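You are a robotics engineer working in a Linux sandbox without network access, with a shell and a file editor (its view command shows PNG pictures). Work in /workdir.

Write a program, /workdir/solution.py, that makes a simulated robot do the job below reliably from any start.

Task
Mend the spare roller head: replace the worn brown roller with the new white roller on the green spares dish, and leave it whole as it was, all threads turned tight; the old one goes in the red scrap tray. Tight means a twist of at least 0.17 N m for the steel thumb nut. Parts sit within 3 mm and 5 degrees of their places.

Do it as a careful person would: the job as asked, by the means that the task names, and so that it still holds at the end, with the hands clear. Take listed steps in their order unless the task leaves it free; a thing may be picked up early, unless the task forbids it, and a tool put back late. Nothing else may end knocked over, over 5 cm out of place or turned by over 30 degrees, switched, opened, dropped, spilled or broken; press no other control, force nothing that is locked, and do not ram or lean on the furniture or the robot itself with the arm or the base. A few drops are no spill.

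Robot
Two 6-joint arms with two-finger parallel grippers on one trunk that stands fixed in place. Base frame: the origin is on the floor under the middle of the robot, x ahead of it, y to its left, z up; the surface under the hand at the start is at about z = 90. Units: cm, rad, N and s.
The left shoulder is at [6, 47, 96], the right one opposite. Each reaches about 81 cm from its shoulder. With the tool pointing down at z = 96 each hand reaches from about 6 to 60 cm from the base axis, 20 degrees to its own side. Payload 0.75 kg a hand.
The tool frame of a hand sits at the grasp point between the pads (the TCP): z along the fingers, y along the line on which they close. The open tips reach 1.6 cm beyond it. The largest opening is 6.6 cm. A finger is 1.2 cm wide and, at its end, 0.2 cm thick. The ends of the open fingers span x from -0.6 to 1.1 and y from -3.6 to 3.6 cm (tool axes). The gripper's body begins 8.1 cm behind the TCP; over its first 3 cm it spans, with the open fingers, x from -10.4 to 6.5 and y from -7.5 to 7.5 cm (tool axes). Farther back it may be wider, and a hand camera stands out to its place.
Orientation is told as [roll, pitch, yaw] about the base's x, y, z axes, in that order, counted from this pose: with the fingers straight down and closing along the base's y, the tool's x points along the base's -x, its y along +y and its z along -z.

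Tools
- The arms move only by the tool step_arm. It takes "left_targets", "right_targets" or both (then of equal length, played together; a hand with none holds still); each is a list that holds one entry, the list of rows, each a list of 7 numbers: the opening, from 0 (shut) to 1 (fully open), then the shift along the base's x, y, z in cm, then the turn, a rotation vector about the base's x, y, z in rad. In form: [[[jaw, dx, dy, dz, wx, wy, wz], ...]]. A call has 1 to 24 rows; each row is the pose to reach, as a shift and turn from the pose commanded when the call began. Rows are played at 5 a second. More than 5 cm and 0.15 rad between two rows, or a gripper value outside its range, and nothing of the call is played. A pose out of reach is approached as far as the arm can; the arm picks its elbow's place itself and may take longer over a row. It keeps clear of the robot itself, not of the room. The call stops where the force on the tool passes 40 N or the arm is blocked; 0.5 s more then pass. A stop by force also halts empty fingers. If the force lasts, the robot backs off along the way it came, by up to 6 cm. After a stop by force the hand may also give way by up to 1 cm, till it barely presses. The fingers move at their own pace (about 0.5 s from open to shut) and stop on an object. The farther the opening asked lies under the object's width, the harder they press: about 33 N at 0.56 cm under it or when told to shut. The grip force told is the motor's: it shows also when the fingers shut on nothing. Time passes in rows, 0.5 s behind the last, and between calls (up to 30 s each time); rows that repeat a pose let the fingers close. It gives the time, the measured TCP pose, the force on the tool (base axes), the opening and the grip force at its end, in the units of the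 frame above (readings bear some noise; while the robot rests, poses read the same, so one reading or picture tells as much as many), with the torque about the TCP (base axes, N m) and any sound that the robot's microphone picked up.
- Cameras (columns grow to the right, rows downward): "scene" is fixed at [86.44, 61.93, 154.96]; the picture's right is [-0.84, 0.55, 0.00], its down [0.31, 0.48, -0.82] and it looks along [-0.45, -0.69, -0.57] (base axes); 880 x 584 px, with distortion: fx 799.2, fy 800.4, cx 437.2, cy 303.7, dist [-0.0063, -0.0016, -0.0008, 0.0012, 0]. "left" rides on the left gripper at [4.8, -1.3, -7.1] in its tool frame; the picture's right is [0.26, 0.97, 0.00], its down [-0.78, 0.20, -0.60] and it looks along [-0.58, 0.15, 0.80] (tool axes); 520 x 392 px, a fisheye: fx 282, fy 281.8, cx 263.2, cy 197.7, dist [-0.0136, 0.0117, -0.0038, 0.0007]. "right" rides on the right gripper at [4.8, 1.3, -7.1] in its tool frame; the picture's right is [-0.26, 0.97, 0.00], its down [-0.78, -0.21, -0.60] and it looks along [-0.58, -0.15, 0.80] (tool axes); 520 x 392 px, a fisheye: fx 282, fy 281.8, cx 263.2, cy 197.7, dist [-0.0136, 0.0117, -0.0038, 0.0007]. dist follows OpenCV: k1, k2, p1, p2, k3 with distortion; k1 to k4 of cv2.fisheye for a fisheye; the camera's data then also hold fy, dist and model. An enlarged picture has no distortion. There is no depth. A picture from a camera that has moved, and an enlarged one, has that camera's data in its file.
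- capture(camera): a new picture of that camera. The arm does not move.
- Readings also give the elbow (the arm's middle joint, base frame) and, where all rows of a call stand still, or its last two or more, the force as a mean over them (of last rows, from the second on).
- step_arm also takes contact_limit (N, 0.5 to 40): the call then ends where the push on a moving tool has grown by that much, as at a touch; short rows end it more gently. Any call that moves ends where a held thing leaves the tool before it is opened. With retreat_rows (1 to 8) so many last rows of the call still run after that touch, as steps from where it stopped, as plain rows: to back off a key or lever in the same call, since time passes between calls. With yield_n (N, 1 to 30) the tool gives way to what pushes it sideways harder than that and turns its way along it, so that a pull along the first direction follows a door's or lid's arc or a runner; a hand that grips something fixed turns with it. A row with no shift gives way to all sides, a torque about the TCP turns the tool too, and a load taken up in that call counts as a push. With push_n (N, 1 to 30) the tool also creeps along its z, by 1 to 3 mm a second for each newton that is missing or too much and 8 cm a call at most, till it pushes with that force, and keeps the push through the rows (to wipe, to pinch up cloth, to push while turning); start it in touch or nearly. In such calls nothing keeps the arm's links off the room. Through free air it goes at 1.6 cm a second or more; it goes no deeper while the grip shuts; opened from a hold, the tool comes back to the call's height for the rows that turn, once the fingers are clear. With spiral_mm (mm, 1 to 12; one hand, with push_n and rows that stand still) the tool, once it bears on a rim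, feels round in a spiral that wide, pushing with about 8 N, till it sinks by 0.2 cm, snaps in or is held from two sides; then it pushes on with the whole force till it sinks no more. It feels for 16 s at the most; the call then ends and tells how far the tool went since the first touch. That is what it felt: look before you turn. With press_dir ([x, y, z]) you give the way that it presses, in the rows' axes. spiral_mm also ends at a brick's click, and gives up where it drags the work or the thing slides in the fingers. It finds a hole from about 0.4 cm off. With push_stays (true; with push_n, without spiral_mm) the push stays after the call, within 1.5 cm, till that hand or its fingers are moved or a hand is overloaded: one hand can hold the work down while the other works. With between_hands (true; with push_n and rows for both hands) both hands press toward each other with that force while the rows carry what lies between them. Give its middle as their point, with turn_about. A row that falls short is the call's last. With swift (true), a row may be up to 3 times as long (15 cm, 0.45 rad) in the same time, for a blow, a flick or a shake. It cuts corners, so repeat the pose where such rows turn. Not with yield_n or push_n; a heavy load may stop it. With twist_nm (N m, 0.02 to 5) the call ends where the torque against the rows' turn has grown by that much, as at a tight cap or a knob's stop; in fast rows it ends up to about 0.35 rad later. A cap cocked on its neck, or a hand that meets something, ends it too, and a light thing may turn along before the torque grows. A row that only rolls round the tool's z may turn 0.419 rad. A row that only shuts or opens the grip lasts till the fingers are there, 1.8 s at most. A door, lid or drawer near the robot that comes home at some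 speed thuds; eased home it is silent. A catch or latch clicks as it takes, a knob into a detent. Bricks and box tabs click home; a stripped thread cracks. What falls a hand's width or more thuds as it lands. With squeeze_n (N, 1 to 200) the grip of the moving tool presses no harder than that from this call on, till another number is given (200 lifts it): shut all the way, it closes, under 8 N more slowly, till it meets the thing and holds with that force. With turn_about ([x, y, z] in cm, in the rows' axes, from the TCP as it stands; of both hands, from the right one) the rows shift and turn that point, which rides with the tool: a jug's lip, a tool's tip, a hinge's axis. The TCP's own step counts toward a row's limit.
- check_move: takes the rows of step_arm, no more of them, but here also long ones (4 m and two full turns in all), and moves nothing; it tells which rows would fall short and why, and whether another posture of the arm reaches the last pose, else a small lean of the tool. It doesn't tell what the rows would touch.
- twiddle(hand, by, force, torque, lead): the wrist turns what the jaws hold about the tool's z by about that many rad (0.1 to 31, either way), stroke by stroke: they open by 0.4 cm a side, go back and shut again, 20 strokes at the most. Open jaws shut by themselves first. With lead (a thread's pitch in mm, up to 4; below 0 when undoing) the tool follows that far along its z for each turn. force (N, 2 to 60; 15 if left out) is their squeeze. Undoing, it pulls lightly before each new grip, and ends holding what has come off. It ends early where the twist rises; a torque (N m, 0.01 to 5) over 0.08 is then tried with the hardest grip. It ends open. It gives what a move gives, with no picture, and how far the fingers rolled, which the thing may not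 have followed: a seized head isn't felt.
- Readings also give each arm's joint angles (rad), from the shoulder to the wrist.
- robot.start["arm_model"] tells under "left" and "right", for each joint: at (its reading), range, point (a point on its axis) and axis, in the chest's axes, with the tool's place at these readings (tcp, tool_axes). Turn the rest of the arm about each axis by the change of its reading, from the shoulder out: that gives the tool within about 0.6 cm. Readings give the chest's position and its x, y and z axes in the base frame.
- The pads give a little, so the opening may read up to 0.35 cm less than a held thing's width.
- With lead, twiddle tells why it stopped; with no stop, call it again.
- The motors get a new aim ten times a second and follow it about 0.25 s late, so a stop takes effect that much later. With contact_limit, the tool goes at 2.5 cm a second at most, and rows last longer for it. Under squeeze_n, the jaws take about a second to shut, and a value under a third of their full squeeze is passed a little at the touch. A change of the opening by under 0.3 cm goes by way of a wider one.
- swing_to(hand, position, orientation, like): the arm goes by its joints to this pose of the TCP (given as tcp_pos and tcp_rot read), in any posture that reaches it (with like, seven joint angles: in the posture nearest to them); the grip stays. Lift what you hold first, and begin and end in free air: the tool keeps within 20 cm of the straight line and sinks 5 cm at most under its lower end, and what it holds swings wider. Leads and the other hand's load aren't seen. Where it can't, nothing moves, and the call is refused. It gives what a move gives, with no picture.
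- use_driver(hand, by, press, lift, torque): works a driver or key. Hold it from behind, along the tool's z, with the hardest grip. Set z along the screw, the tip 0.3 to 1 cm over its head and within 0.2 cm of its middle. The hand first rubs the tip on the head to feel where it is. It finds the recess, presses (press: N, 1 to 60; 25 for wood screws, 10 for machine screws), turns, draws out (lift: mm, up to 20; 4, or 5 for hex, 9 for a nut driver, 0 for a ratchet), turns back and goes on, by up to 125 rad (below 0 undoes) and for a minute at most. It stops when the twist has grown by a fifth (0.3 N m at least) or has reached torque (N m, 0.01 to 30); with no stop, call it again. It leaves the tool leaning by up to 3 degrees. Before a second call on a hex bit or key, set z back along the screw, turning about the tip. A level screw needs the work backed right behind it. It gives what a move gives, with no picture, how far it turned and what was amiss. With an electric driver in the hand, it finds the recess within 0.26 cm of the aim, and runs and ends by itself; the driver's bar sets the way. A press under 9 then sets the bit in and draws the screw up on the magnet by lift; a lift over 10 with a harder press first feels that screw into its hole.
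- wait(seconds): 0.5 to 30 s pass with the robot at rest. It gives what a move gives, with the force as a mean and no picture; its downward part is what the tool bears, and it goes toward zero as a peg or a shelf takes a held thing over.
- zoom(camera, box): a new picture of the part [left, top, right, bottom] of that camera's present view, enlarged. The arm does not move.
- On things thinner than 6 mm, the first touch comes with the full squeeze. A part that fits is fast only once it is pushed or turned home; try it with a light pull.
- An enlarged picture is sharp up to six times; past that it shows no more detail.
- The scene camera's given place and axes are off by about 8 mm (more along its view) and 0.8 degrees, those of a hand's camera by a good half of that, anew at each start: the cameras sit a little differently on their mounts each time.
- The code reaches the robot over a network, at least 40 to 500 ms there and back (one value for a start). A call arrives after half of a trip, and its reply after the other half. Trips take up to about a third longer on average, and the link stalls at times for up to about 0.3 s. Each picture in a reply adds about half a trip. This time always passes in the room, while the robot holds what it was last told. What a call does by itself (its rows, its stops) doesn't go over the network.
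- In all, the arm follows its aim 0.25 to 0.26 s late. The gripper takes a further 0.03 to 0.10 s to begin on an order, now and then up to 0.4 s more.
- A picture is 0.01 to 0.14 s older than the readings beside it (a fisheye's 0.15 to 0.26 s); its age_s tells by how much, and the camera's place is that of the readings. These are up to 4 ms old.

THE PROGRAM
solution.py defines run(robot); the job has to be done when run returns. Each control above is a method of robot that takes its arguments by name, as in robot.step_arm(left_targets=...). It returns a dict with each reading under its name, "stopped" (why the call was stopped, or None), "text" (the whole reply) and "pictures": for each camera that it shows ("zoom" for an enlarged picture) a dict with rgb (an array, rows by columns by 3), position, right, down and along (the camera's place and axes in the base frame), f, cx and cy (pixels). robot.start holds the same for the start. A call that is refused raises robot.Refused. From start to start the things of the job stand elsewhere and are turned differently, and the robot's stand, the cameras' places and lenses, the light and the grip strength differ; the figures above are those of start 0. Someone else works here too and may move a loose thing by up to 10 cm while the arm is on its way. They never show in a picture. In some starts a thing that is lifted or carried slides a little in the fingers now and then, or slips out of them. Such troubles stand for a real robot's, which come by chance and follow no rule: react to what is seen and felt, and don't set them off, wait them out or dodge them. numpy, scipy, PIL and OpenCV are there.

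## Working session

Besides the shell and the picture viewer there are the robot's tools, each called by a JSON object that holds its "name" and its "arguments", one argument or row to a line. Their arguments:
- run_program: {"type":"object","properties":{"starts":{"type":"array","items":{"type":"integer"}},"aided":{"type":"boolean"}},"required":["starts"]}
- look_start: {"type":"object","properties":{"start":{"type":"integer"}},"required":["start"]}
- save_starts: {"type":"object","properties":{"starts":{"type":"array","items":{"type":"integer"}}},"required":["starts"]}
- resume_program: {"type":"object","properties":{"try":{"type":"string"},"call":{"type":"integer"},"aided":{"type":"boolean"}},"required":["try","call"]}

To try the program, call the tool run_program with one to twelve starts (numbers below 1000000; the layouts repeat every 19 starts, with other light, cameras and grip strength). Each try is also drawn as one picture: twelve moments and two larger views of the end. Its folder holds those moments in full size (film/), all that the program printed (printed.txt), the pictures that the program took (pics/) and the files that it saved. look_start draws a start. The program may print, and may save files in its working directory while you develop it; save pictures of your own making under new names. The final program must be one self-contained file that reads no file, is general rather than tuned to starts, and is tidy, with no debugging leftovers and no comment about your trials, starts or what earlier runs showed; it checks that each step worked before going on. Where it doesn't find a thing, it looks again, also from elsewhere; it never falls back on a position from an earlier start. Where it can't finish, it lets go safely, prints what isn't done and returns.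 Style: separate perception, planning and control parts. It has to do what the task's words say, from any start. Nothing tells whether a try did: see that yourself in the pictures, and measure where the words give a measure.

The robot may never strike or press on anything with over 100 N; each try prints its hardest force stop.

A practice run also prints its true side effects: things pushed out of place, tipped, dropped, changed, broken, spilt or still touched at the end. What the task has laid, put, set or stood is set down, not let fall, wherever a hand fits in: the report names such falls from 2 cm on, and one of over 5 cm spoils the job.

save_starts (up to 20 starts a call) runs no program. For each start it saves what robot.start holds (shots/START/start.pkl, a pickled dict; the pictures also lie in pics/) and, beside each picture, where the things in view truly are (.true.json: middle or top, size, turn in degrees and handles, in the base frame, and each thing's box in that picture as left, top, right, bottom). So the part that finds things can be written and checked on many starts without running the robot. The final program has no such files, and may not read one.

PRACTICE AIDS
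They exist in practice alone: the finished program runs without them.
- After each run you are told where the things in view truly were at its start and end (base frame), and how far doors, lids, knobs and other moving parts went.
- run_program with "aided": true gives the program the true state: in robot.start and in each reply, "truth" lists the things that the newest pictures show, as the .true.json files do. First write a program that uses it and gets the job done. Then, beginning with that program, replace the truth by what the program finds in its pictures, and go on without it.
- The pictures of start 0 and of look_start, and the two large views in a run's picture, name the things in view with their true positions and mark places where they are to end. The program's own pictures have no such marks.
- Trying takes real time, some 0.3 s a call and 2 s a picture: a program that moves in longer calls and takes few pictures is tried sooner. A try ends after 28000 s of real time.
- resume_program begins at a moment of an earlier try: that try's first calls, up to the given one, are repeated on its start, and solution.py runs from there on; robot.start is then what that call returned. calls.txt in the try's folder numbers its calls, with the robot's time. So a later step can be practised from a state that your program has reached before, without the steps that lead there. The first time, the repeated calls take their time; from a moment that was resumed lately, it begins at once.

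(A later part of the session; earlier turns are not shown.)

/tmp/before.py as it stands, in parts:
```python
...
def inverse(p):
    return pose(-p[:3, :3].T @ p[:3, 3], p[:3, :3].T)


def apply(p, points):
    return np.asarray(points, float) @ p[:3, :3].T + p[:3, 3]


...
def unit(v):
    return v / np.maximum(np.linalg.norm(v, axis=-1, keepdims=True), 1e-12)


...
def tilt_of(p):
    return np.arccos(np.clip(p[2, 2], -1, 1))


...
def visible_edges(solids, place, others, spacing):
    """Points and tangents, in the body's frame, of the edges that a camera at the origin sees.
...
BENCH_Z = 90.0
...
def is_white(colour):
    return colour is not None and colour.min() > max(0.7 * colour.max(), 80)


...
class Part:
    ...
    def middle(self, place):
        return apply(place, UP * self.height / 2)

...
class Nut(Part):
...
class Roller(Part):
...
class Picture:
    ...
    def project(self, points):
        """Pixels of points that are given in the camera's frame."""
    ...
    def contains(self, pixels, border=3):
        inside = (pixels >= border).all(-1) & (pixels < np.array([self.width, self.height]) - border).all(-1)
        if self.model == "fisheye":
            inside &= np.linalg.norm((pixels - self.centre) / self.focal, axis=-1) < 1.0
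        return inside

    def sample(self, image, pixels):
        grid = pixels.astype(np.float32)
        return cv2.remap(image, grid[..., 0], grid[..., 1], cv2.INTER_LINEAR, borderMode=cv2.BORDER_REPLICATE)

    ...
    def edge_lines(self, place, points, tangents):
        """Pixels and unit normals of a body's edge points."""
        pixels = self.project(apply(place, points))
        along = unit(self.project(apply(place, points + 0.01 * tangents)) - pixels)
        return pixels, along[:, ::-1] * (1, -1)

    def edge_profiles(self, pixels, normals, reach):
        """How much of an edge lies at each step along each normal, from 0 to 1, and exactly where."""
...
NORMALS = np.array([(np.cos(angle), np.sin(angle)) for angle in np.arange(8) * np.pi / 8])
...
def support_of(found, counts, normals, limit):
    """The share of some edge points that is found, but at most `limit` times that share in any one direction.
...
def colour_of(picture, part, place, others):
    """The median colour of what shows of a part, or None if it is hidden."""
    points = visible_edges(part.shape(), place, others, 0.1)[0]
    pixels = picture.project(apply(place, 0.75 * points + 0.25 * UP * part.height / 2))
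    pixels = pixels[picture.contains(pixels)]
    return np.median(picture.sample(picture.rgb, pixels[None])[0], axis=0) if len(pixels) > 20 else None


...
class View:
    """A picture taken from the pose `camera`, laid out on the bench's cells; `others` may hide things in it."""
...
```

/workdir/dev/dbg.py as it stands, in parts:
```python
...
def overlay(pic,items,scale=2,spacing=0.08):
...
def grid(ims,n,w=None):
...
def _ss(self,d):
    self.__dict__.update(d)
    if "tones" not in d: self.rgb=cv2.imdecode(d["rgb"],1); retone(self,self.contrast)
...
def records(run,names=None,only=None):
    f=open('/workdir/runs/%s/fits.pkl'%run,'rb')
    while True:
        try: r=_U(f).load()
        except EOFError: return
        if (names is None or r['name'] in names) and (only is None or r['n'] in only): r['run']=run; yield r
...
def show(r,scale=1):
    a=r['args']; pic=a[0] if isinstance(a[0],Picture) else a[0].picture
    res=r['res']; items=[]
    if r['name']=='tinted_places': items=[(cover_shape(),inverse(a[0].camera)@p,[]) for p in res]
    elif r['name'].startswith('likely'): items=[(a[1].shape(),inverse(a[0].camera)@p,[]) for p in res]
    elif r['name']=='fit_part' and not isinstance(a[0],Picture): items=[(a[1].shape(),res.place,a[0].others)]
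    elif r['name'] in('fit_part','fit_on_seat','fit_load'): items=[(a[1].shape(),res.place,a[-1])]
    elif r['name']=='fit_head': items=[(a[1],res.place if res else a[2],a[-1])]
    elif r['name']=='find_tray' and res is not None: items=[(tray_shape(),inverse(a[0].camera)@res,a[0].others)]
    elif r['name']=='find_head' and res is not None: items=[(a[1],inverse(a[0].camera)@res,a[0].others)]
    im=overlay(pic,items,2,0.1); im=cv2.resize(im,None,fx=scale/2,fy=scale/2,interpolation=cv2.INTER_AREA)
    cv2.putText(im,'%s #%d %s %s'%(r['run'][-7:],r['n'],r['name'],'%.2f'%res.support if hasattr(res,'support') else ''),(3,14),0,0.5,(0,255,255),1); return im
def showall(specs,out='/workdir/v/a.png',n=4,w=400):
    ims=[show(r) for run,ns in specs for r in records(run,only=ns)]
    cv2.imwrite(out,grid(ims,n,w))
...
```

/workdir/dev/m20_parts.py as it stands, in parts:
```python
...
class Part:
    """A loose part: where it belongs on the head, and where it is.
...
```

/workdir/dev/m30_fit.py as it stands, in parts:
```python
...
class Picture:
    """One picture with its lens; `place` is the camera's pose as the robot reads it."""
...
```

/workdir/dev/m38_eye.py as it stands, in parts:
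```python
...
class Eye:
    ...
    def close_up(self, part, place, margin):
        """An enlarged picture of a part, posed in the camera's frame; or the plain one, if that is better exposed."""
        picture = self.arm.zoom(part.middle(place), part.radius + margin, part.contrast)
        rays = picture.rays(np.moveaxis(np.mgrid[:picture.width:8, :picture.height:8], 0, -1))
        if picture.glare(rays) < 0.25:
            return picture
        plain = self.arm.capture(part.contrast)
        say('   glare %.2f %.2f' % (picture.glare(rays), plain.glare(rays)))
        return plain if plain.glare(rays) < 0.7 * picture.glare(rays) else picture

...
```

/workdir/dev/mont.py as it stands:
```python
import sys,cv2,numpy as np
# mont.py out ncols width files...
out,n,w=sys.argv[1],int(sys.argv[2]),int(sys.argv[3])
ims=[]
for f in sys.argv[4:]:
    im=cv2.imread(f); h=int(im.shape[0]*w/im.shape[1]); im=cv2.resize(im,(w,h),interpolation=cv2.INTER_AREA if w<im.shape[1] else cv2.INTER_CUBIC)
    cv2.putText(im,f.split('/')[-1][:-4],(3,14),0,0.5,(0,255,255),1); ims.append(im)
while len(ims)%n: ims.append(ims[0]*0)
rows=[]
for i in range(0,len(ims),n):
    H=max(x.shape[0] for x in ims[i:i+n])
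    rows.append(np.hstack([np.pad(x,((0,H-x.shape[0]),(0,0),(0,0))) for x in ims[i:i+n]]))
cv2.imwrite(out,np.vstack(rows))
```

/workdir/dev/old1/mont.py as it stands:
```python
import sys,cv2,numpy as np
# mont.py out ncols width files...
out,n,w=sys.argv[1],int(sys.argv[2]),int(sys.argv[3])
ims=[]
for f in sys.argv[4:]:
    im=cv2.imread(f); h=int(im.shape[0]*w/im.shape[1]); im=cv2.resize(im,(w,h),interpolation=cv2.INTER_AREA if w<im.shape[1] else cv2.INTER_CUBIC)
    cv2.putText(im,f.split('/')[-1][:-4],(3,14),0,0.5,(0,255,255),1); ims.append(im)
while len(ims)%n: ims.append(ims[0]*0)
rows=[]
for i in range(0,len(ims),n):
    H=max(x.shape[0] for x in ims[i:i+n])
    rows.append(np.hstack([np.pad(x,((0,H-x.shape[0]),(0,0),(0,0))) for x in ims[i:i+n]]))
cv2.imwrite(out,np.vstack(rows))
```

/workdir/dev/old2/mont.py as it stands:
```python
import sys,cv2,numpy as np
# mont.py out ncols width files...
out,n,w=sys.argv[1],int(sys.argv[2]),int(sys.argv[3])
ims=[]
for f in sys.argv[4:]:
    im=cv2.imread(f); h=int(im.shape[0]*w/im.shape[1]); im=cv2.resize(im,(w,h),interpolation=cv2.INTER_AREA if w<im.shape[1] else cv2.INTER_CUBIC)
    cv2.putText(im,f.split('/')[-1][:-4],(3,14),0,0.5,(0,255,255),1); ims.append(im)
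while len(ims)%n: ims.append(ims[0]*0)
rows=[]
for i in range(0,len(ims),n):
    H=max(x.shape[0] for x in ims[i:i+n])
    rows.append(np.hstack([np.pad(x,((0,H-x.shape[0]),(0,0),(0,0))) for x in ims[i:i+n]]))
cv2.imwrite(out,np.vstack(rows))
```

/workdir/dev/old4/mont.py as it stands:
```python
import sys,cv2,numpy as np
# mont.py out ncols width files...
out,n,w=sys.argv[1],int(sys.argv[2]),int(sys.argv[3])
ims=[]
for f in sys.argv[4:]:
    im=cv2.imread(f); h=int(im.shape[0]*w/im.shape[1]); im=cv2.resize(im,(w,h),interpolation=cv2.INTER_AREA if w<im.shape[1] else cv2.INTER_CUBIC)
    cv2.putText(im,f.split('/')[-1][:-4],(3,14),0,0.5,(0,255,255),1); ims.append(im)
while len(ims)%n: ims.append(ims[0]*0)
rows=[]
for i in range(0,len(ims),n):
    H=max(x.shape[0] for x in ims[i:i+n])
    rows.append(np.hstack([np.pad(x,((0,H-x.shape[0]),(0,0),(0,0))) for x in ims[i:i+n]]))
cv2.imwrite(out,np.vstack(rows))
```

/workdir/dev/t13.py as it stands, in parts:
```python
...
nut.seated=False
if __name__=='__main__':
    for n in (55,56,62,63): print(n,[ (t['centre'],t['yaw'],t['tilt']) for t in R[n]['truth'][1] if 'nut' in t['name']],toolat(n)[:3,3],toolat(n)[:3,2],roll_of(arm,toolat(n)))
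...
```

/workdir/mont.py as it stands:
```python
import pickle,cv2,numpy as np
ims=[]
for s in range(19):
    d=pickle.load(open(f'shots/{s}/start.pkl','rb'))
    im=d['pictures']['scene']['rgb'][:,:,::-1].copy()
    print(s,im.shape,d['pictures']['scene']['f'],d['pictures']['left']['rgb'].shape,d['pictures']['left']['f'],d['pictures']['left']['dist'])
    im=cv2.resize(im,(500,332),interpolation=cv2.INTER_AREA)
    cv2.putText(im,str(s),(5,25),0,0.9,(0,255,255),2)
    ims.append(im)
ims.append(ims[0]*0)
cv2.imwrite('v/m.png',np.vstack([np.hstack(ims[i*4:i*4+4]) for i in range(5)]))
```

```bash
cd /workdir; P=runs/040_start58/pics; ls $P/*.png | awk -F/ '{print $NF}' | awk -F_ '$1>=396' | tr '\n' ' '; python dev/mont.py v/s58d.png 6 300 $(ls $P/*.png | awk -F/ '{split($NF,a,"_"); if (a[1]>=400 && a[1]<=440) print}')
```

```text
396_zoom.png 397_left.png 400_left.png 401_zoom.png 402_left.png 404_zoom.png 405_left.png 407_left.png 409_left.png 410_zoom.png 411_left.png 414_left.png 415_zoom.png 416_left.png 418_left.png 419_zoom.png 420_left.png 421_zoom.png 423_left.png 425_left.png 426_zoom.png 428_left.png 429_zoom.png 430_left.png 432_left.png 434_left.png 435_zoom.png 436_left.png 437_zoom.png 438_left.png 440_left.png 445_right.png 448_left.png 449_zoom.png 450_left.png 451_left.png 452_zoom.png 453_left.png 454_zoom.png 455_zoom.png 456_zoom.png 457_left.png 458_zoom.png 459_zoom.png 460_left.png 462_left.png 463_zoom.png 464_left.png 465_zoom.png 467_left.png 468_zoom.png 469_left.png 470_zoom.png 471_left.png 472_zoom.png 473_left.png 475_zoom.png 477_zoom.png 478_left.png 480_zoom.png 481_left.png 483_zoom.png 484_left.png 486_zoom.png 487_left.png 491_zoom.png 492_left.png 498_zoom.png 499_left.png 501_left.png 502_zoom.png 511_left.png 512_zoom.png 545_left.png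 546_zoom.png 552_zoom.png 553_left.png 555_zoom.png 556_left.png 558_zoom.png 562_zoom.png 564_left.png 565_zoom.png 566_left.png 575_left.png 576_zoom.png 607_left.png 608_zoom.png 617_left.png 618_zoom.png 619_left.png 
```

View /workdir/v/s58d.png

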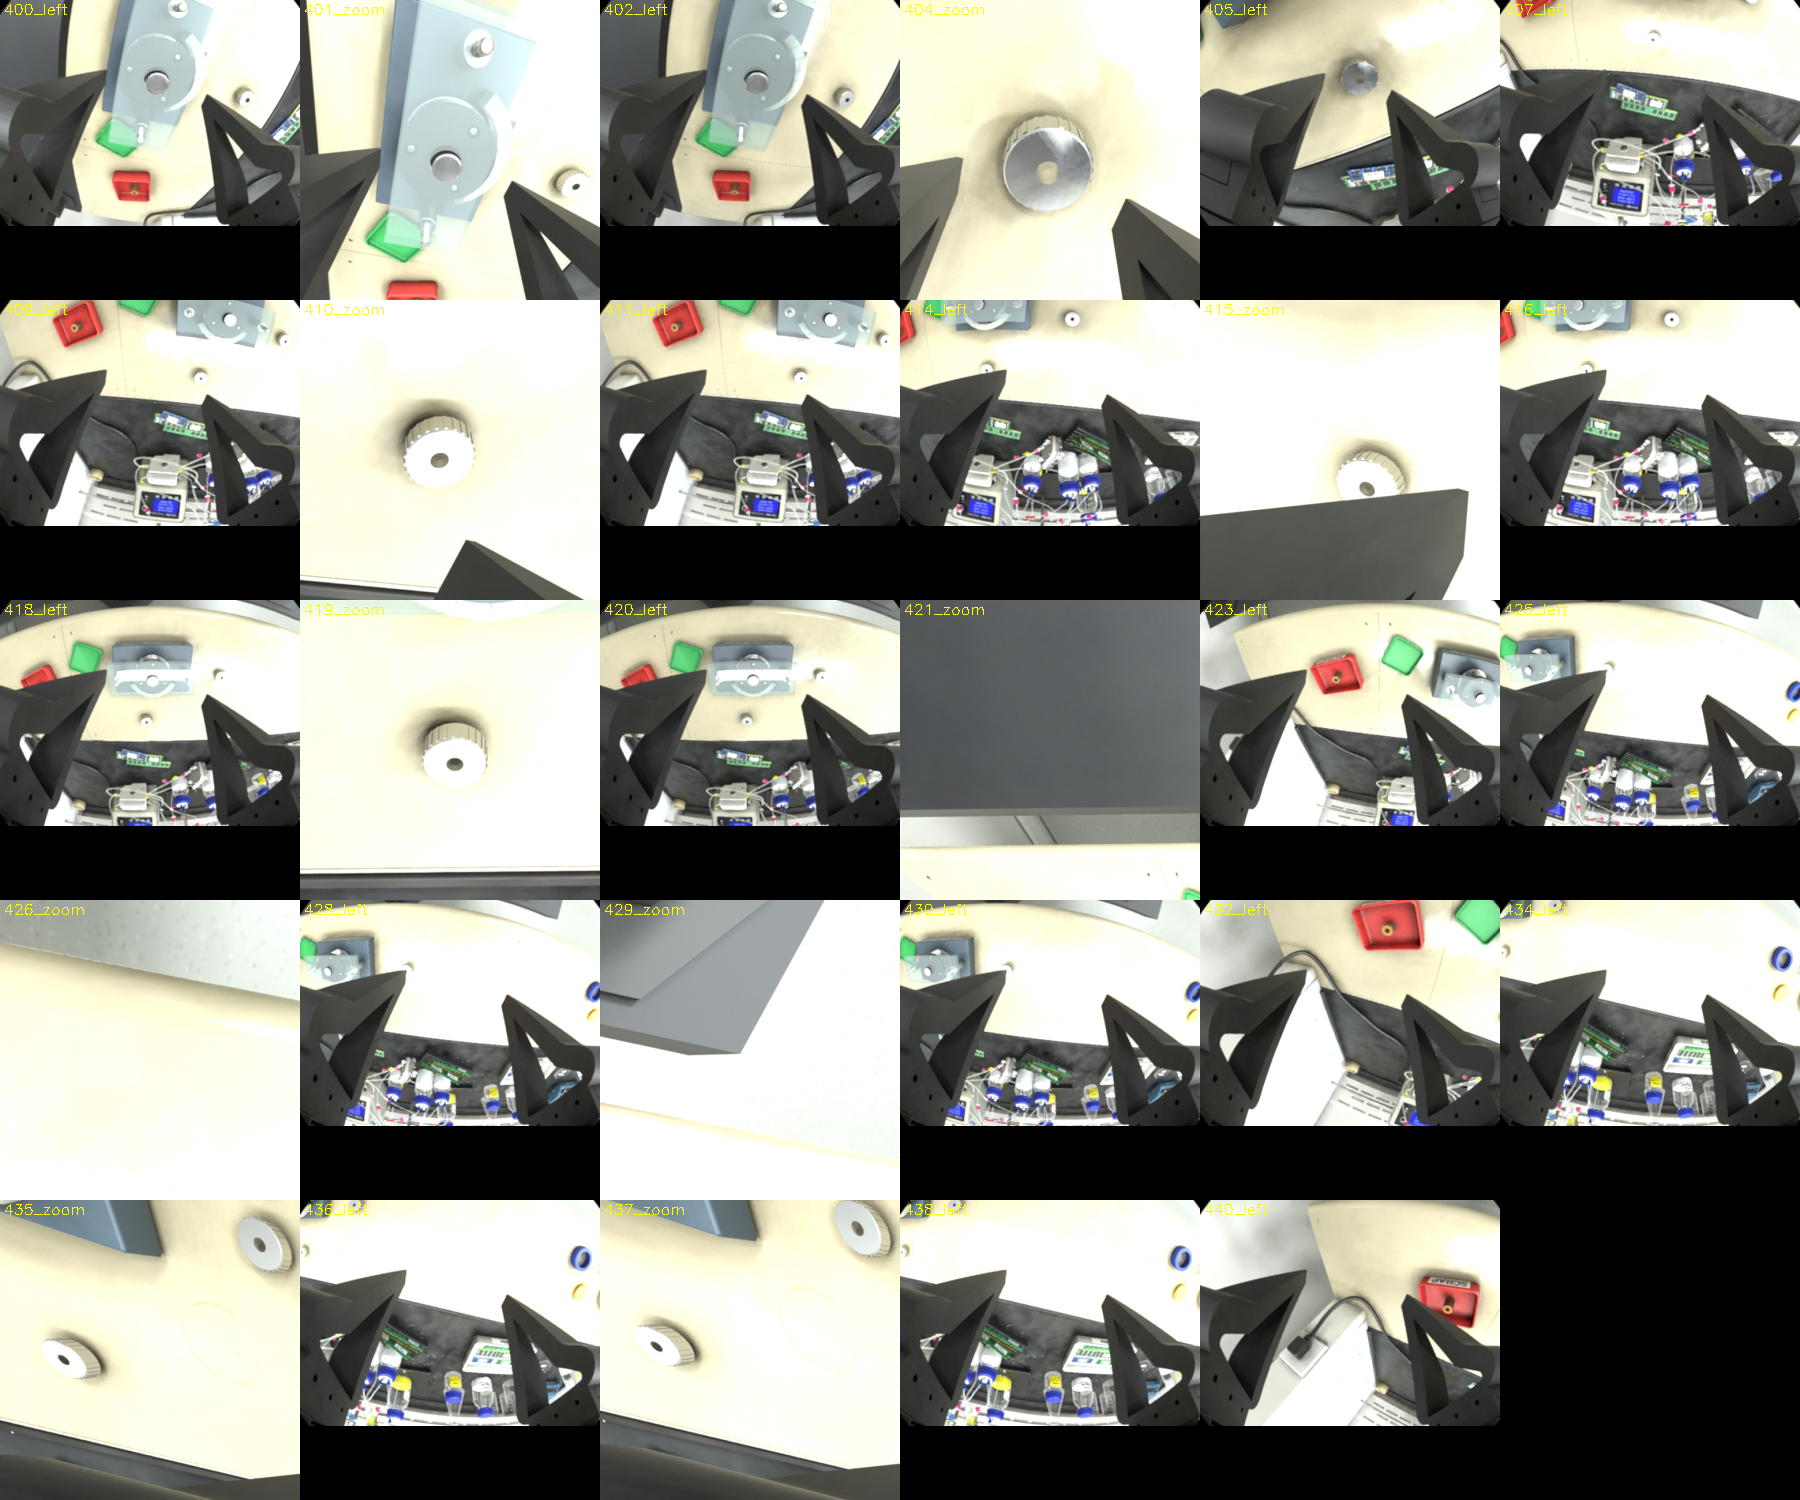

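```bash
cd /workdir/dev; cat > /tmp/b.py <<'E'
exec(open('/workdir/dev/dbg.py').read())
import time
t0=time.time()
# lazy loading
Picture.__setstate__=lambda s,d:s.__dict__.update(d)
View.__setstate__=lambda s,st:s.__dict__.update(st if isinstance(st,dict) else dict(picture=st[0],camera=st[1],others=st[2]))
Part.__setstate__=lambda s,d:s.__dict__.update(d)
out=[]
for d in sorted(glob.glob('/workdir/runs/0[34]*/fits.pkl')):
    run=d.split('/')[-2]
    if run<'031': continue
    try:
        for r in records(run,names=('fit_part',)):
            v,part=r['args'][:2]
            if isinstance(v,Picture): continue
            if not isinstance(part,(Roller,Nut)) or r['res'].support<0.42: continue
            out.append(dict(run=run,n=r['n'],kind=type(part).__name__,name=part.name,lost=part.lost,pic=dict(v.picture.__dict__),camera=v.camera,others=v.others,place=r['res'].place,sup=r['res'].support,count=r['res'].count,guess=r['args'][2],doubt=r['args'][3]))
    except Exception as e: print(run,repr(e))
print(len(out),time.time()-t0)
import collections; print(collections.Counter((o['name'],o['lost']) for o in out))
pickle.dump(out,open('/tmp/small.pkl','wb'))
E
python /tmp/b.py; ls -la /tmp/small.pkl; grep -n "def visible_edges" -A28 m10_geometry.py m20_parts.py m30_fit.py | cut -d- -f3- | head -60; grep -n "def roller_shape" -A4 m20_parts.py;  grep -n "def nut_shape" -A4 m20_parts.py
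```

```text
894 3.1360082626342773
Counter({('thumb nut', np.True_): 467, ('thumb nut', False): 158, ('new roller', True): 131, ('worn roller', False): 84, ('new roller', np.False_): 36, ('worn roller', np.True_): 18})
-rw-r--r-- 1 agent agent 254383003 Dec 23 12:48 /tmp/small.pkl
m10_geometry.py:225:def visible_edges(solids, place, others, spacing):
    """Points and tangents, in the body's frame, of the edges that a camera at the origin sees.

    `others` lists (solids, pose in the camera's frame, margin) of what may stand in front.
    """
    eye = inverse(place)[:3, 3]
    found = [(p, t, np.full(len(p), 100 * i + j)) for i, solid in enumerate(solids)
             for j, (p, t) in enumerate(solid.samples(eye, spacing))]
    points, tangents, groups = (np.concatenate(column) for column in zip(*found))
    keep = ~hidden(points, eye, solids, -0.03)
    for other, other_place, margin in others:
        back = inverse(other_place)
        keep &= ~hidden(apply(back @ place, points), back[:3, 3], other, margin)
    return points[keep], tangents[keep], groups[keep]
30:def roller_shape(x=0.0, y=0.0, z=0.0):
31-    return [Cylinder(x, y, 0.79, z, z + 2.2), ring(x, y, 0.33, z + 2.2), ring(x, y, 0.33, z)]
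32-
33-
34-def plate_shape(x=0.0, y=0.0, z=0.0):
43:def nut_shape(x=0.0, y=0.0, z=0.0):
44-    return [Cylinder(x, y, 0.74, z, z + 0.52, "foot sides"), Cylinder(x, y, 1.227, z + 0.52, z + 1.6),
45-            ring(x, y, 0.32, z + 1.6), ring(x, y, 0.32, z)]
46-
47-
```

```bash
cd /workdir/dev; cat > /tmp/c.py <<'E'
exec(open('/workdir/dev/dbg.py').read())
D=pickle.load(open('/tmp/small.pkl','rb'))
def pic_of(o):
    p=Picture.__new__(Picture); _ss(p,dict(o['pic'])); return p
PARTS={'Roller':Roller(0,0),'Nut':Nut(0,0)}
def feats(o):
    p=pic_of(o); part=PARTS[o['kind']]; place=o['place']
    pts,tg,gr=visible_edges(part.shape(),place,o['others'],0.08)
    px,nm=p.edge_lines(place,pts,tg); s=p.contains(px); px,nm=px[s],nm[s]
    if len(px)<10: return None,p
    st,off=p.edge_profiles(px,nm,4)
    found=(st*np.exp(-0.5*(off/1.2)**2)).max(1)
    sup=support_of(found,np.ones(len(found)),nm,3)
    c=p.project(part.middle(place))
    out=nm*np.sign(((px-c)*nm).sum(1))[:,None]
    dirs=np.vstack([NORMALS,-NORMALS])
    w=np.maximum(dirs@out.T,0)**4
    side=((w@found+0.5*2)/(w.sum(1)+2)).min()
    w2=np.maximum(dirs@unit(px-c).T,0)**4
    side2=((w2@found+0.5*2)/(w2.sum(1)+2)).min()
    col=colour_of(p,part,place,o['others'])
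    seen=o['camera']@place
    mid=part.middle(seen)
    ringp=np.array([(mid[0]+2.0*np.cos(a),mid[1]+2.0*np.sin(a),BENCH_Z) for a in np.arange(36)*np.pi/18])
    rp=p.project(apply(inverse(o['camera']),ringp)); rp=rp[p.contains(rp)]
    ring=np.median(p.sample(p.rgb,rp[None])[0],axis=0) if len(rp) else np.full(3,np.nan)
    endon=abs(unit(part.middle(place))@place[:3,2])
    return dict(sup=sup,side=side,side2=side2,col=col,ring=ring,endon=endon,tilt=tilt_of(seen),mid=mid,count=len(px)),p
def tile(o,p,f,label):
    part=PARTS[o['kind']]; c=p.project(part.middle(o['place'])); r=max(p.focal[0]*2.6/np.linalg.norm(o['place'][:3,3]),40)
    im=overlay(p,[(part.shape(),o['place'],o['others'])],1,0.25)
    M=np.array([[70/r,0,70-c[0]*70/r],[0,70/r,70-c[1]*70/r]]); im=cv2.warpAffine(im,M,(140,140),flags=cv2.INTER_AREA)
    for k,l in enumerate(label): cv2.putText(im,l,(2,11+12*k),0,0.38,(0,0,0),2); cv2.putText(im,l,(2,11+12*k),0,0.38,(0,255,255),1)
    return im
if __name__=='__main__':
    rows=[]
    for i,o in enumerate(D):
        if o['name']!='new roller': continue
        f,p=feats(o)
        if f is None or f['sup']<0.42 or f['count']<=60 or not is_white(f['col']): continue
        rows.append((f['side'],i,f,tile(o,p,f,['%d s%.2f e%.2f'%(i,f['sup'],f['endon']),'%.2f %.2f'%(f['side'],f['side2'])])))
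    rows.sort(key=lambda r:r[0]); print(len(rows))
    cv2.imwrite('/workdir/v/a.png',grid([r[3] for r in rows],14))
    pickle.dump([r[:3] for r in rows],open('/tmp/rows.pkl','wb'))
E
time python /tmp/c.py
```

```text
126
real	0m6.462s
user	0m4.973s
sys	0m0.373s
```

View /workdir/v/a.png

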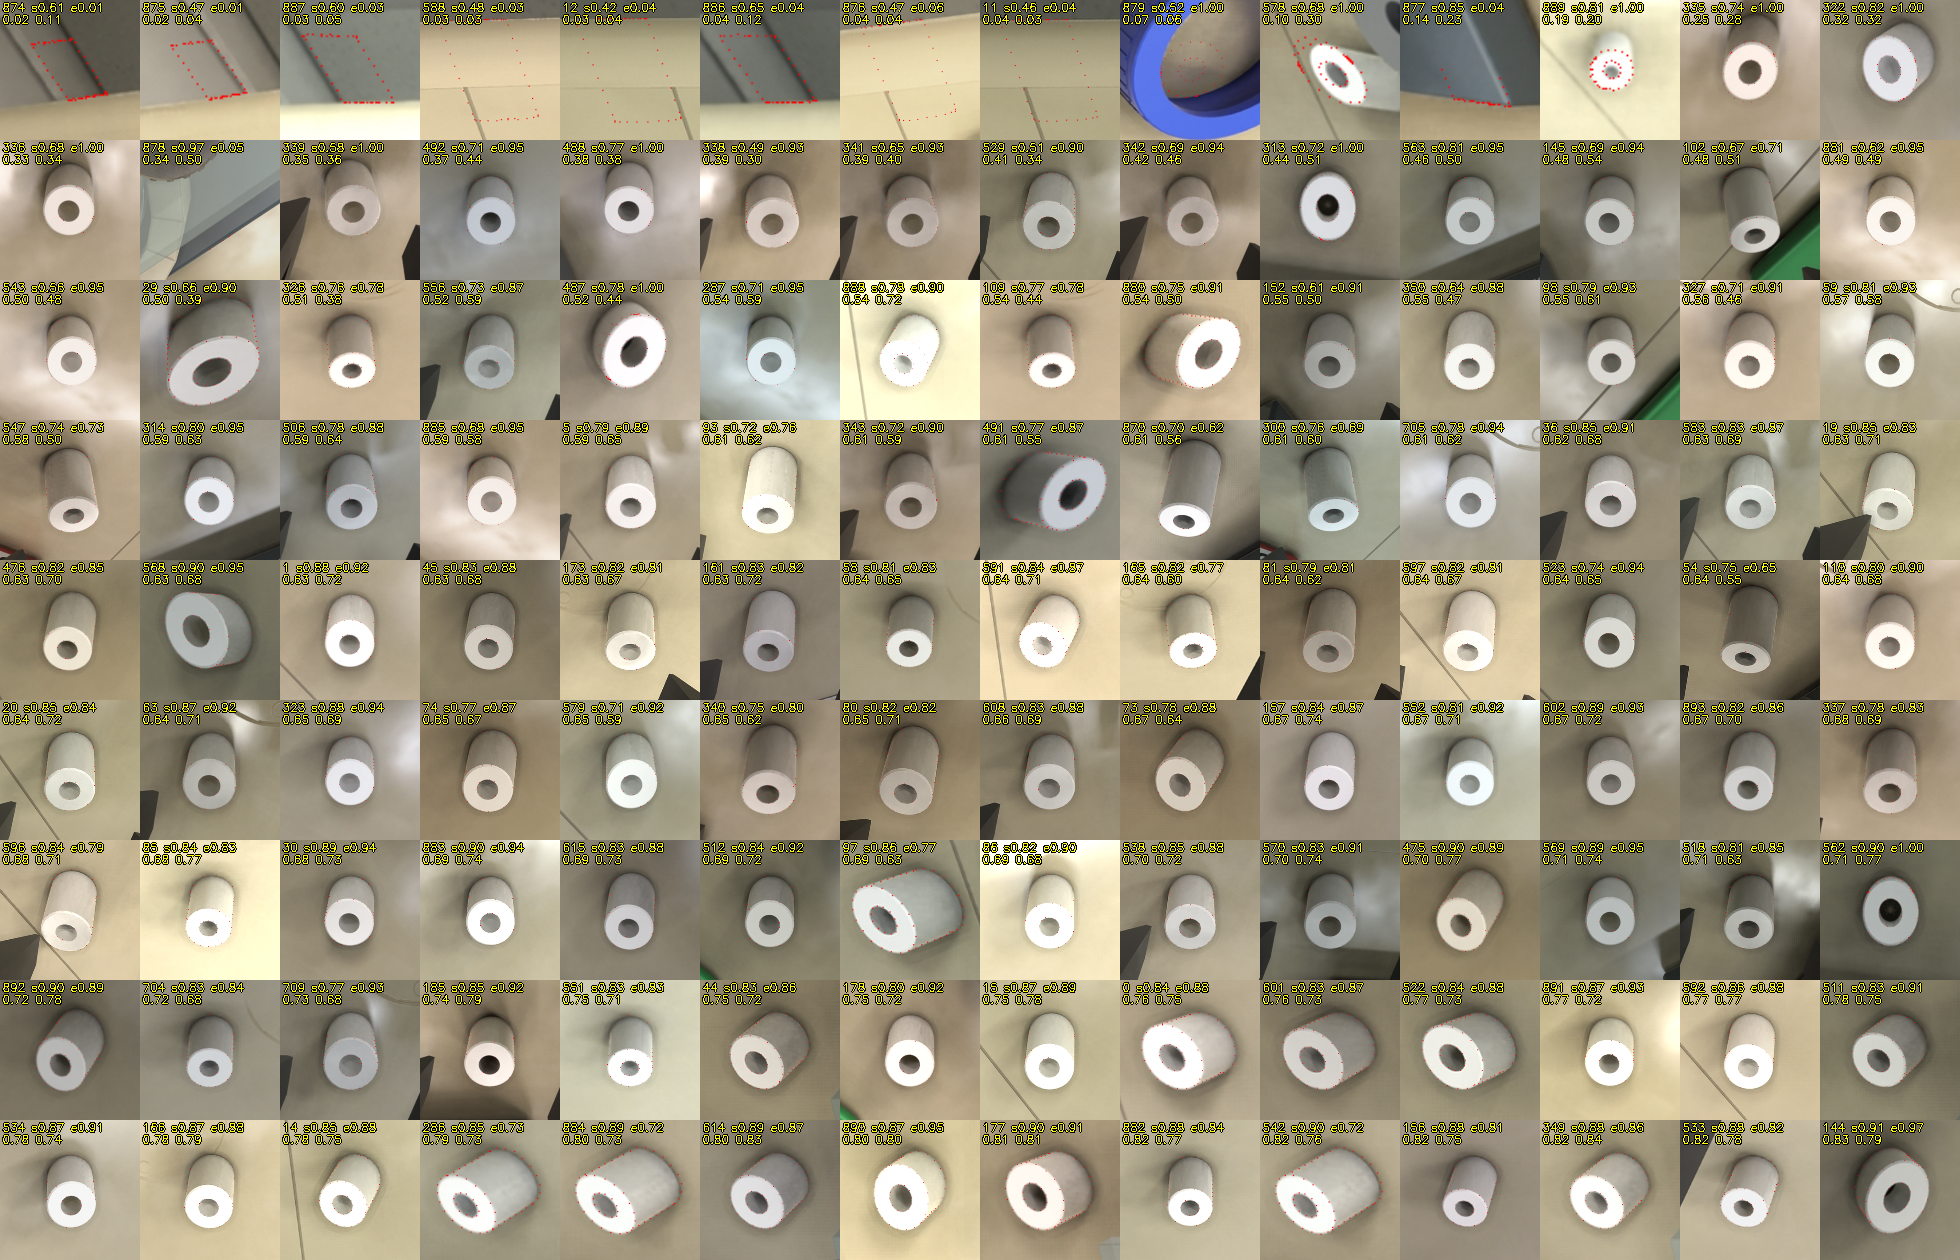

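```bash
cd /workdir/dev; cat > /tmp/d.py <<'E'
__name__='x'
exec(open('/tmp/c.py').read())
A=[];B=[]
for i,o in enumerate(D):
    part=PARTS[o['kind']]; e=abs(unit(part.middle(o['place']))@o['place'][:3,2]); t=tilt_of(o['camera']@o['place'])
    if not (e<0.3 or (e>0.985 and t>0.08)): continue
    f,p=feats(o)
    if f is None or f['sup']<0.45 or f['count']<=50*part.radius+20: continue
    if not (is_white if o['name']=='new roller' else is_brown if o['name']=='worn roller' else is_grey)(f['col']): continue
    (A if e<0.3 else B).append((f['side'],i,f,tile(o,p,f,['%d s%.2f e%.2f'%(i,f['sup'],f['endon']),'%.2f t%.2f'%(f['side'],t),o['name'][:5]])))
print(len(A),len(B))
for L,n in((A,'a'),(B,'b')):
    L.sort(key=lambda r:r[0])
    if len(L)>112: L=L[:14]+L[-98:]
    cv2.imwrite('/workdir/v/%s.png'%n,grid([r[3] for r in L],14))
E
time python /tmp/d.py
```

```text
63 18
real	0m12.625s
user	0m11.828s
sys	0m0.343s
```

View /workdir/v/a.png

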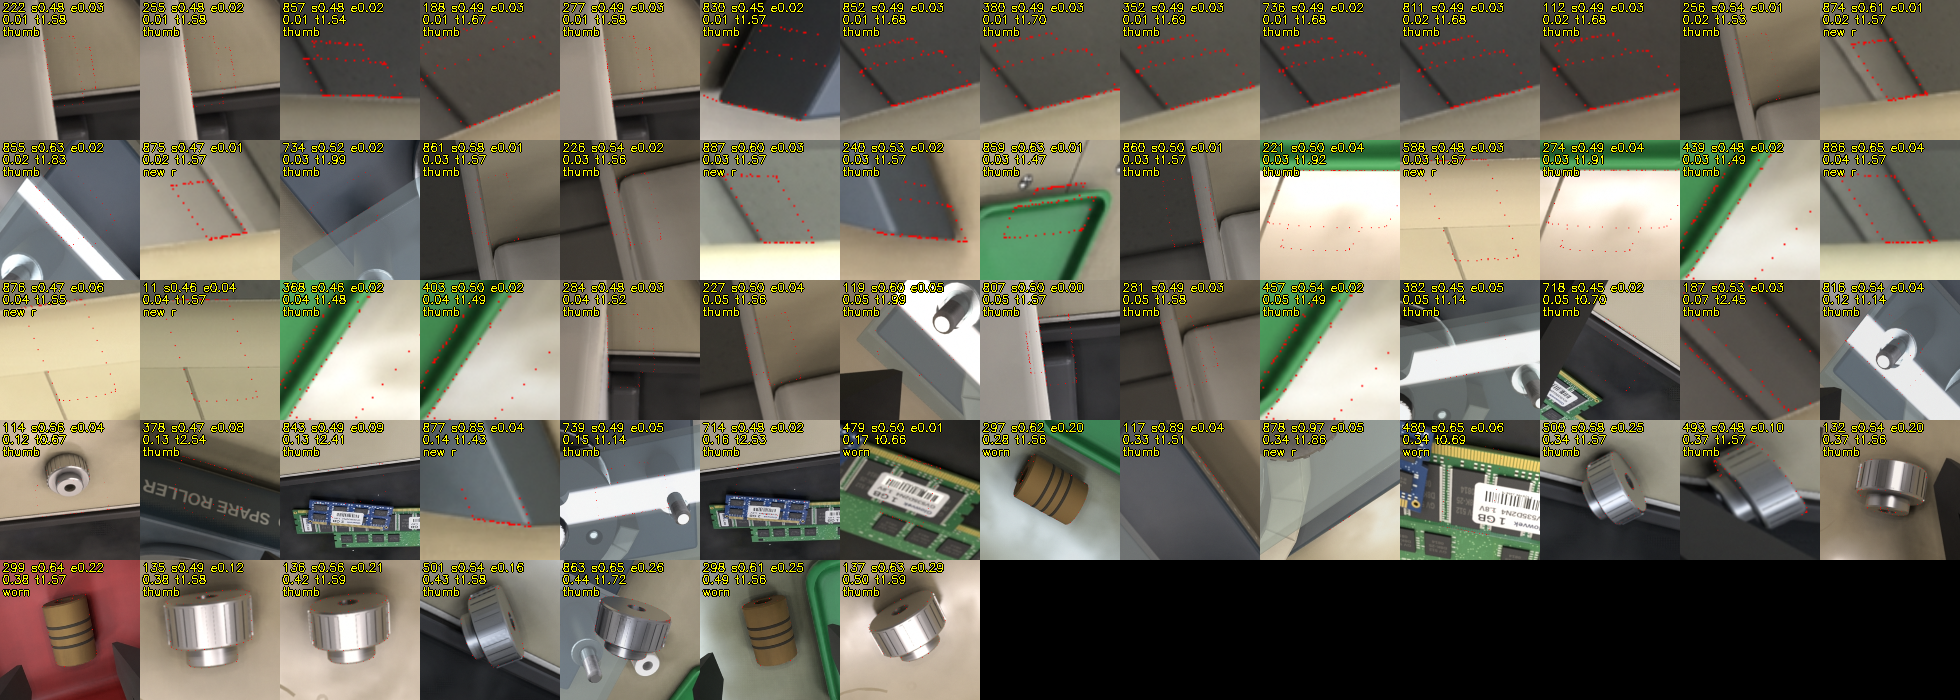

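View /workdir/v/b.png

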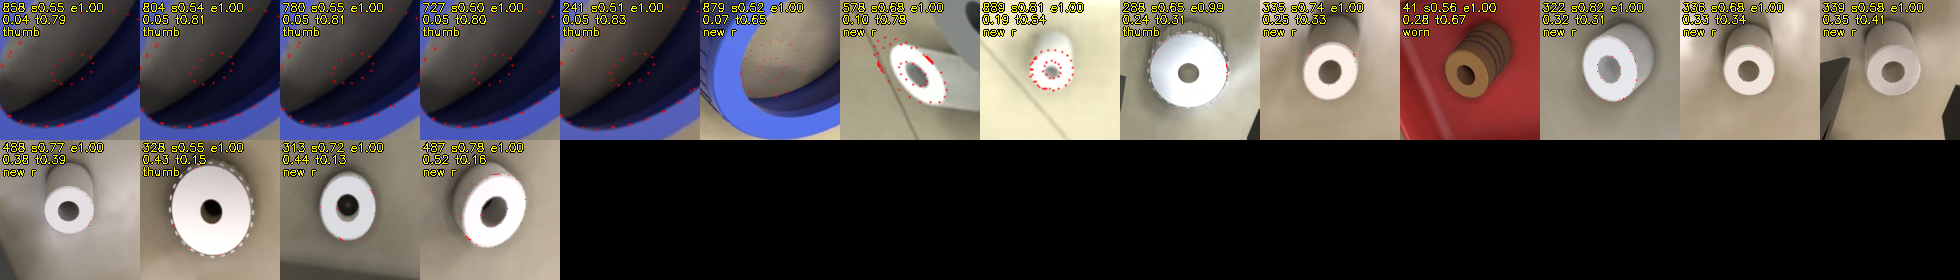

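```bash
cd /workdir/dev; mkdir -p old7; cp m[0-9]*.py old7/; cat ed.py; grep -n "class Fit" -A8 m30_fit.py; grep -n "def close_up" -A11 m38_eye.py; grep -n "def examine" -A16 m38_eye.py; grep -n "def fit_part" -A32 m3*.py | cut -c1-170; grep -n "def likely_places" -A12 m3*.py | cut -c1-170; grep -n "class Part" -B1 -A22 m20_parts.py | tail -12
```

```text
def sub(f,a,b,n=1):
    s=open(f).read()
    assert s.count(a)>=1,(f,a)
    assert n==0 or s.count(a)==n,(f,a,s.count(a))
    open(f,'w').write(s.replace(a,b))
def between(f,a,b,new):
    s=open(f).read(); i=s.index(a); j=s.index(b,i) if b else len(s)
    open(f,'w').write(s[:i]+new+s[j:])
89:class Fit:
90-    """A body's pose in the camera's frame; `support` is the share of its edges that was found."""
91-
92-    def __init__(self, place, support, count, covariance):
93-        self.place, self.support, self.count, self.covariance = place, support, count, covariance
94-        self.merit = (support - 0.25) * count
95-
96-
97-def support_of(found, counts, normals, limit):
85:    def close_up(self, part, place, margin):
86-        """An enlarged picture of a part, posed in the camera's frame; or the plain one, if that is better exposed."""
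87-        picture = self.arm.zoom(part.middle(place), part.radius + margin, part.contrast)
88-        rays = picture.rays(np.moveaxis(np.mgrid[:picture.width:8, :picture.height:8], 0, -1))
89-        if picture.glare(rays) < 0.25:
90-            return picture
91-        plain = self.arm.capture(part.contrast)
92-        say('   glare %.2f %.2f' % (picture.glare(rays), plain.glare(rays)))
93-        return plain if plain.glare(rays) < 0.7 * picture.glare(rays) else picture
94-
95-    def sight_fingers(self):
96-        arm = self.arm
156:    def examine(self, part, place, doubt):
157-        """How well a part matches a close-up of a place, from 0 to 1, and its pose there."""
158-        arm, scene, others = self.arm, self.scene, self.all_in_front(part)
159-        picture = self.close_up(part, inverse(arm.camera) @ place, 1.5 + doubt)
160-        fit = fit_part(View(picture, arm.camera, others), part, place, doubt)
161-        as_before = pose(rotation=turn((0, -0.3, 0)) @ turn(UP * part.heading))
162-        seen = part.aligned(arm.camera @ fit.place, as_before if part.lost else place)
163-        say('   part', part.name, 'sup %.2f' % fit.support, fit.count, 'tilt %.2f' % tilt_of(seen), part.middle(seen), pose_error(seen, place), colour_of(picture, part, fit.place, others))
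164-        middle = part.middle(seen)
165-        edge_on = part.radius > part.height and abs(unit(middle - arm.camera[:3, 3]) @ seen[:3, 2]) < 0.25
166-        apart = room(middle, scene.bodies(part)) > min(part.height / 2 - 0.6, 0.2)
167-        possible = (fit.count > 50 * part.radius + 20 and apart and not edge_on and scene.bench()[cell_of(middle)]
168-                    and part.may_be(colour_of(picture, part, fit.place, others)))
169-        return fit.support * possible, levelled(seen) if tilt_of(seen) < 0.08 else seen
170-
171-    def sight_part(self, part, least=0.45):
172-        """Tell whether a part is about where it is thought to be, and note exactly where."""
m36_view.py:196:def fit_part(view, part, place, doubt):
m36_view.py-197-    """The fit of a part within about `doubt` of a place in the base frame: posed as there, or else in any way."""
m36_view.py-198-    picture, shape, others, back = view.picture, part.shape(), view.others, inverse(view.camera)
m36_view.py-199-    middle, up, level = part.middle(place), back[:3, 2], part.lowest(place)
m36_view.py-200-    level = BENCH_Z if level < BENCH_Z + 0.7 else level
m36_view.py-201-
m36_view.py-202-    def found(guesses, keep, **options):
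m36_view.py-203-        return search_edges(picture, shape, [back @ g for g in guesses], doubt, others, keep, part.grain, **options)
m36_view.py-204-
m36_view.py-205-    def better(fit, other, lead):
m36_view.py-206-        return other if other.support > fit.support + lead and other.count > 0.5 * fit.count else fit
m36_view.py-207-
m36_view.py-208-    guesses = [back @ place, *found([place], 2, up=up)]
m36_view.py-209-    fit = best_fit(fit_resting(picture, shape, guess, up, others) for guess in guesses)
m36_view.py-210-    say('      fit same %.2f %d' % (fit.support, fit.count))
m36_view.py-211-    if fit.support < 0.7:
m36_view.py-212-        spot = pose((*middle[:2], level))
m36_view.py-213-        guesses = [guess for tilt in part.tilts for guess in found([spot @ s for s in part.stances(tilt)], 3, up=up)]
m36_view.py-214-        other = best_fit(fit_resting(picture, shape, guess, up, others) for guess in guesses)
m36_view.py-215-        say('      fit resting %.2f %d tilt %.2f' % (other.support, other.count, tilt_of(view.camera @ other.place)))
m36_view.py-216-        fit = better(fit, other, 0.03)
m36_view.py-217-    if fit.support < (0.62 if level == BENCH_Z and tilt_of(place) < 0.08 and not part.lost else 0.72):
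m36_view.py-218-        leaning = [pose(middle) @ attitude for attitude in part.attitudes()]
m36_view.py-219-        guesses = found([raised(guess, max(BENCH_Z - part.lowest(guess), 0)) for guess in leaning], 6)
m36_view.py-220-        other = best_fit(fit_leaning(picture, shape, guess, others) for guess in [fit.place, *guesses])
m36_view.py-221-        say('      fit leaning %.2f %d tilt %.2f z %.2f' % (other.support, other.count, tilt_of(view.camera @ other.place), part.lowest(view.camera @ othe
m36_view.py-222-        if part.lowest(view.camera @ other.place) > BENCH_Z - 0.8:
m36_view.py-223-            fit = better(fit, other, 0.08)
m36_view.py-224-    return fit
m36_view.py:157:def likely_places(view, part, bench):
m36_view.py-158-    """Poses, in the base frame, at which a part may rest on the bench."""
m36_view.py-159-    back, shape, mask = inverse(view.camera), part.shape(), view.unexplained(BENCH_Z + part.height)
m36_view.py-160-    stances = [stance for tilt in part.tilts for stance in part.stances(tilt)]
m36_view.py-161-    found = view.scan(shape, stances, bench, 5.0, 200, spacing=0.15, blur=0.9, mask=mask)
m36_view.py-162-    rough = spread_out(view, part, [place for place in found if bench[cell_of(part.middle(place))]], 15)
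m36_view.py-163-    fits = [fit_resting(view.picture, shape, back @ place, back[:3, 2], view.others) for place in rough]
m36_view.py-164-    fits = [fit for fit in fits
m36_view.py-165-            if fit.support > 0.4 and part.may_be(colour_of(view.picture, part, fit.place, view.others))]
m36_view.py-166-    return spread_out(view, part, [view.camera @ fit.place for fit in sorted(fits, key=lambda fit: -fit.merit)], 3)
m36_view.py-167-
m36_view.py-168-
m36_view.py-169-def tinted_places(view, bench):
114-    """
115-
116-    turn_period, contrast, grain, most_tilt, may_be = 0.0, 1.0, 0.1, np.pi, staticmethod(is_grey)
117-    grip_offsets = (0,)
118-
119-    def __init__(self, x, y, seated=True):
120-        self.seat = pose((x, y, self.seat_z))
121-        self.rims = np.concatenate([points for solid in self.shape() for points, _ in solid.samples(UP, 0.1)])
122-        self.seated, self.rise, self.place, self.lost = seated, 0.0, None, False
123-        self.heading, self.misses, self.failed_grips = 0.0, [], []
124-
125-    def middle(self, place):
```

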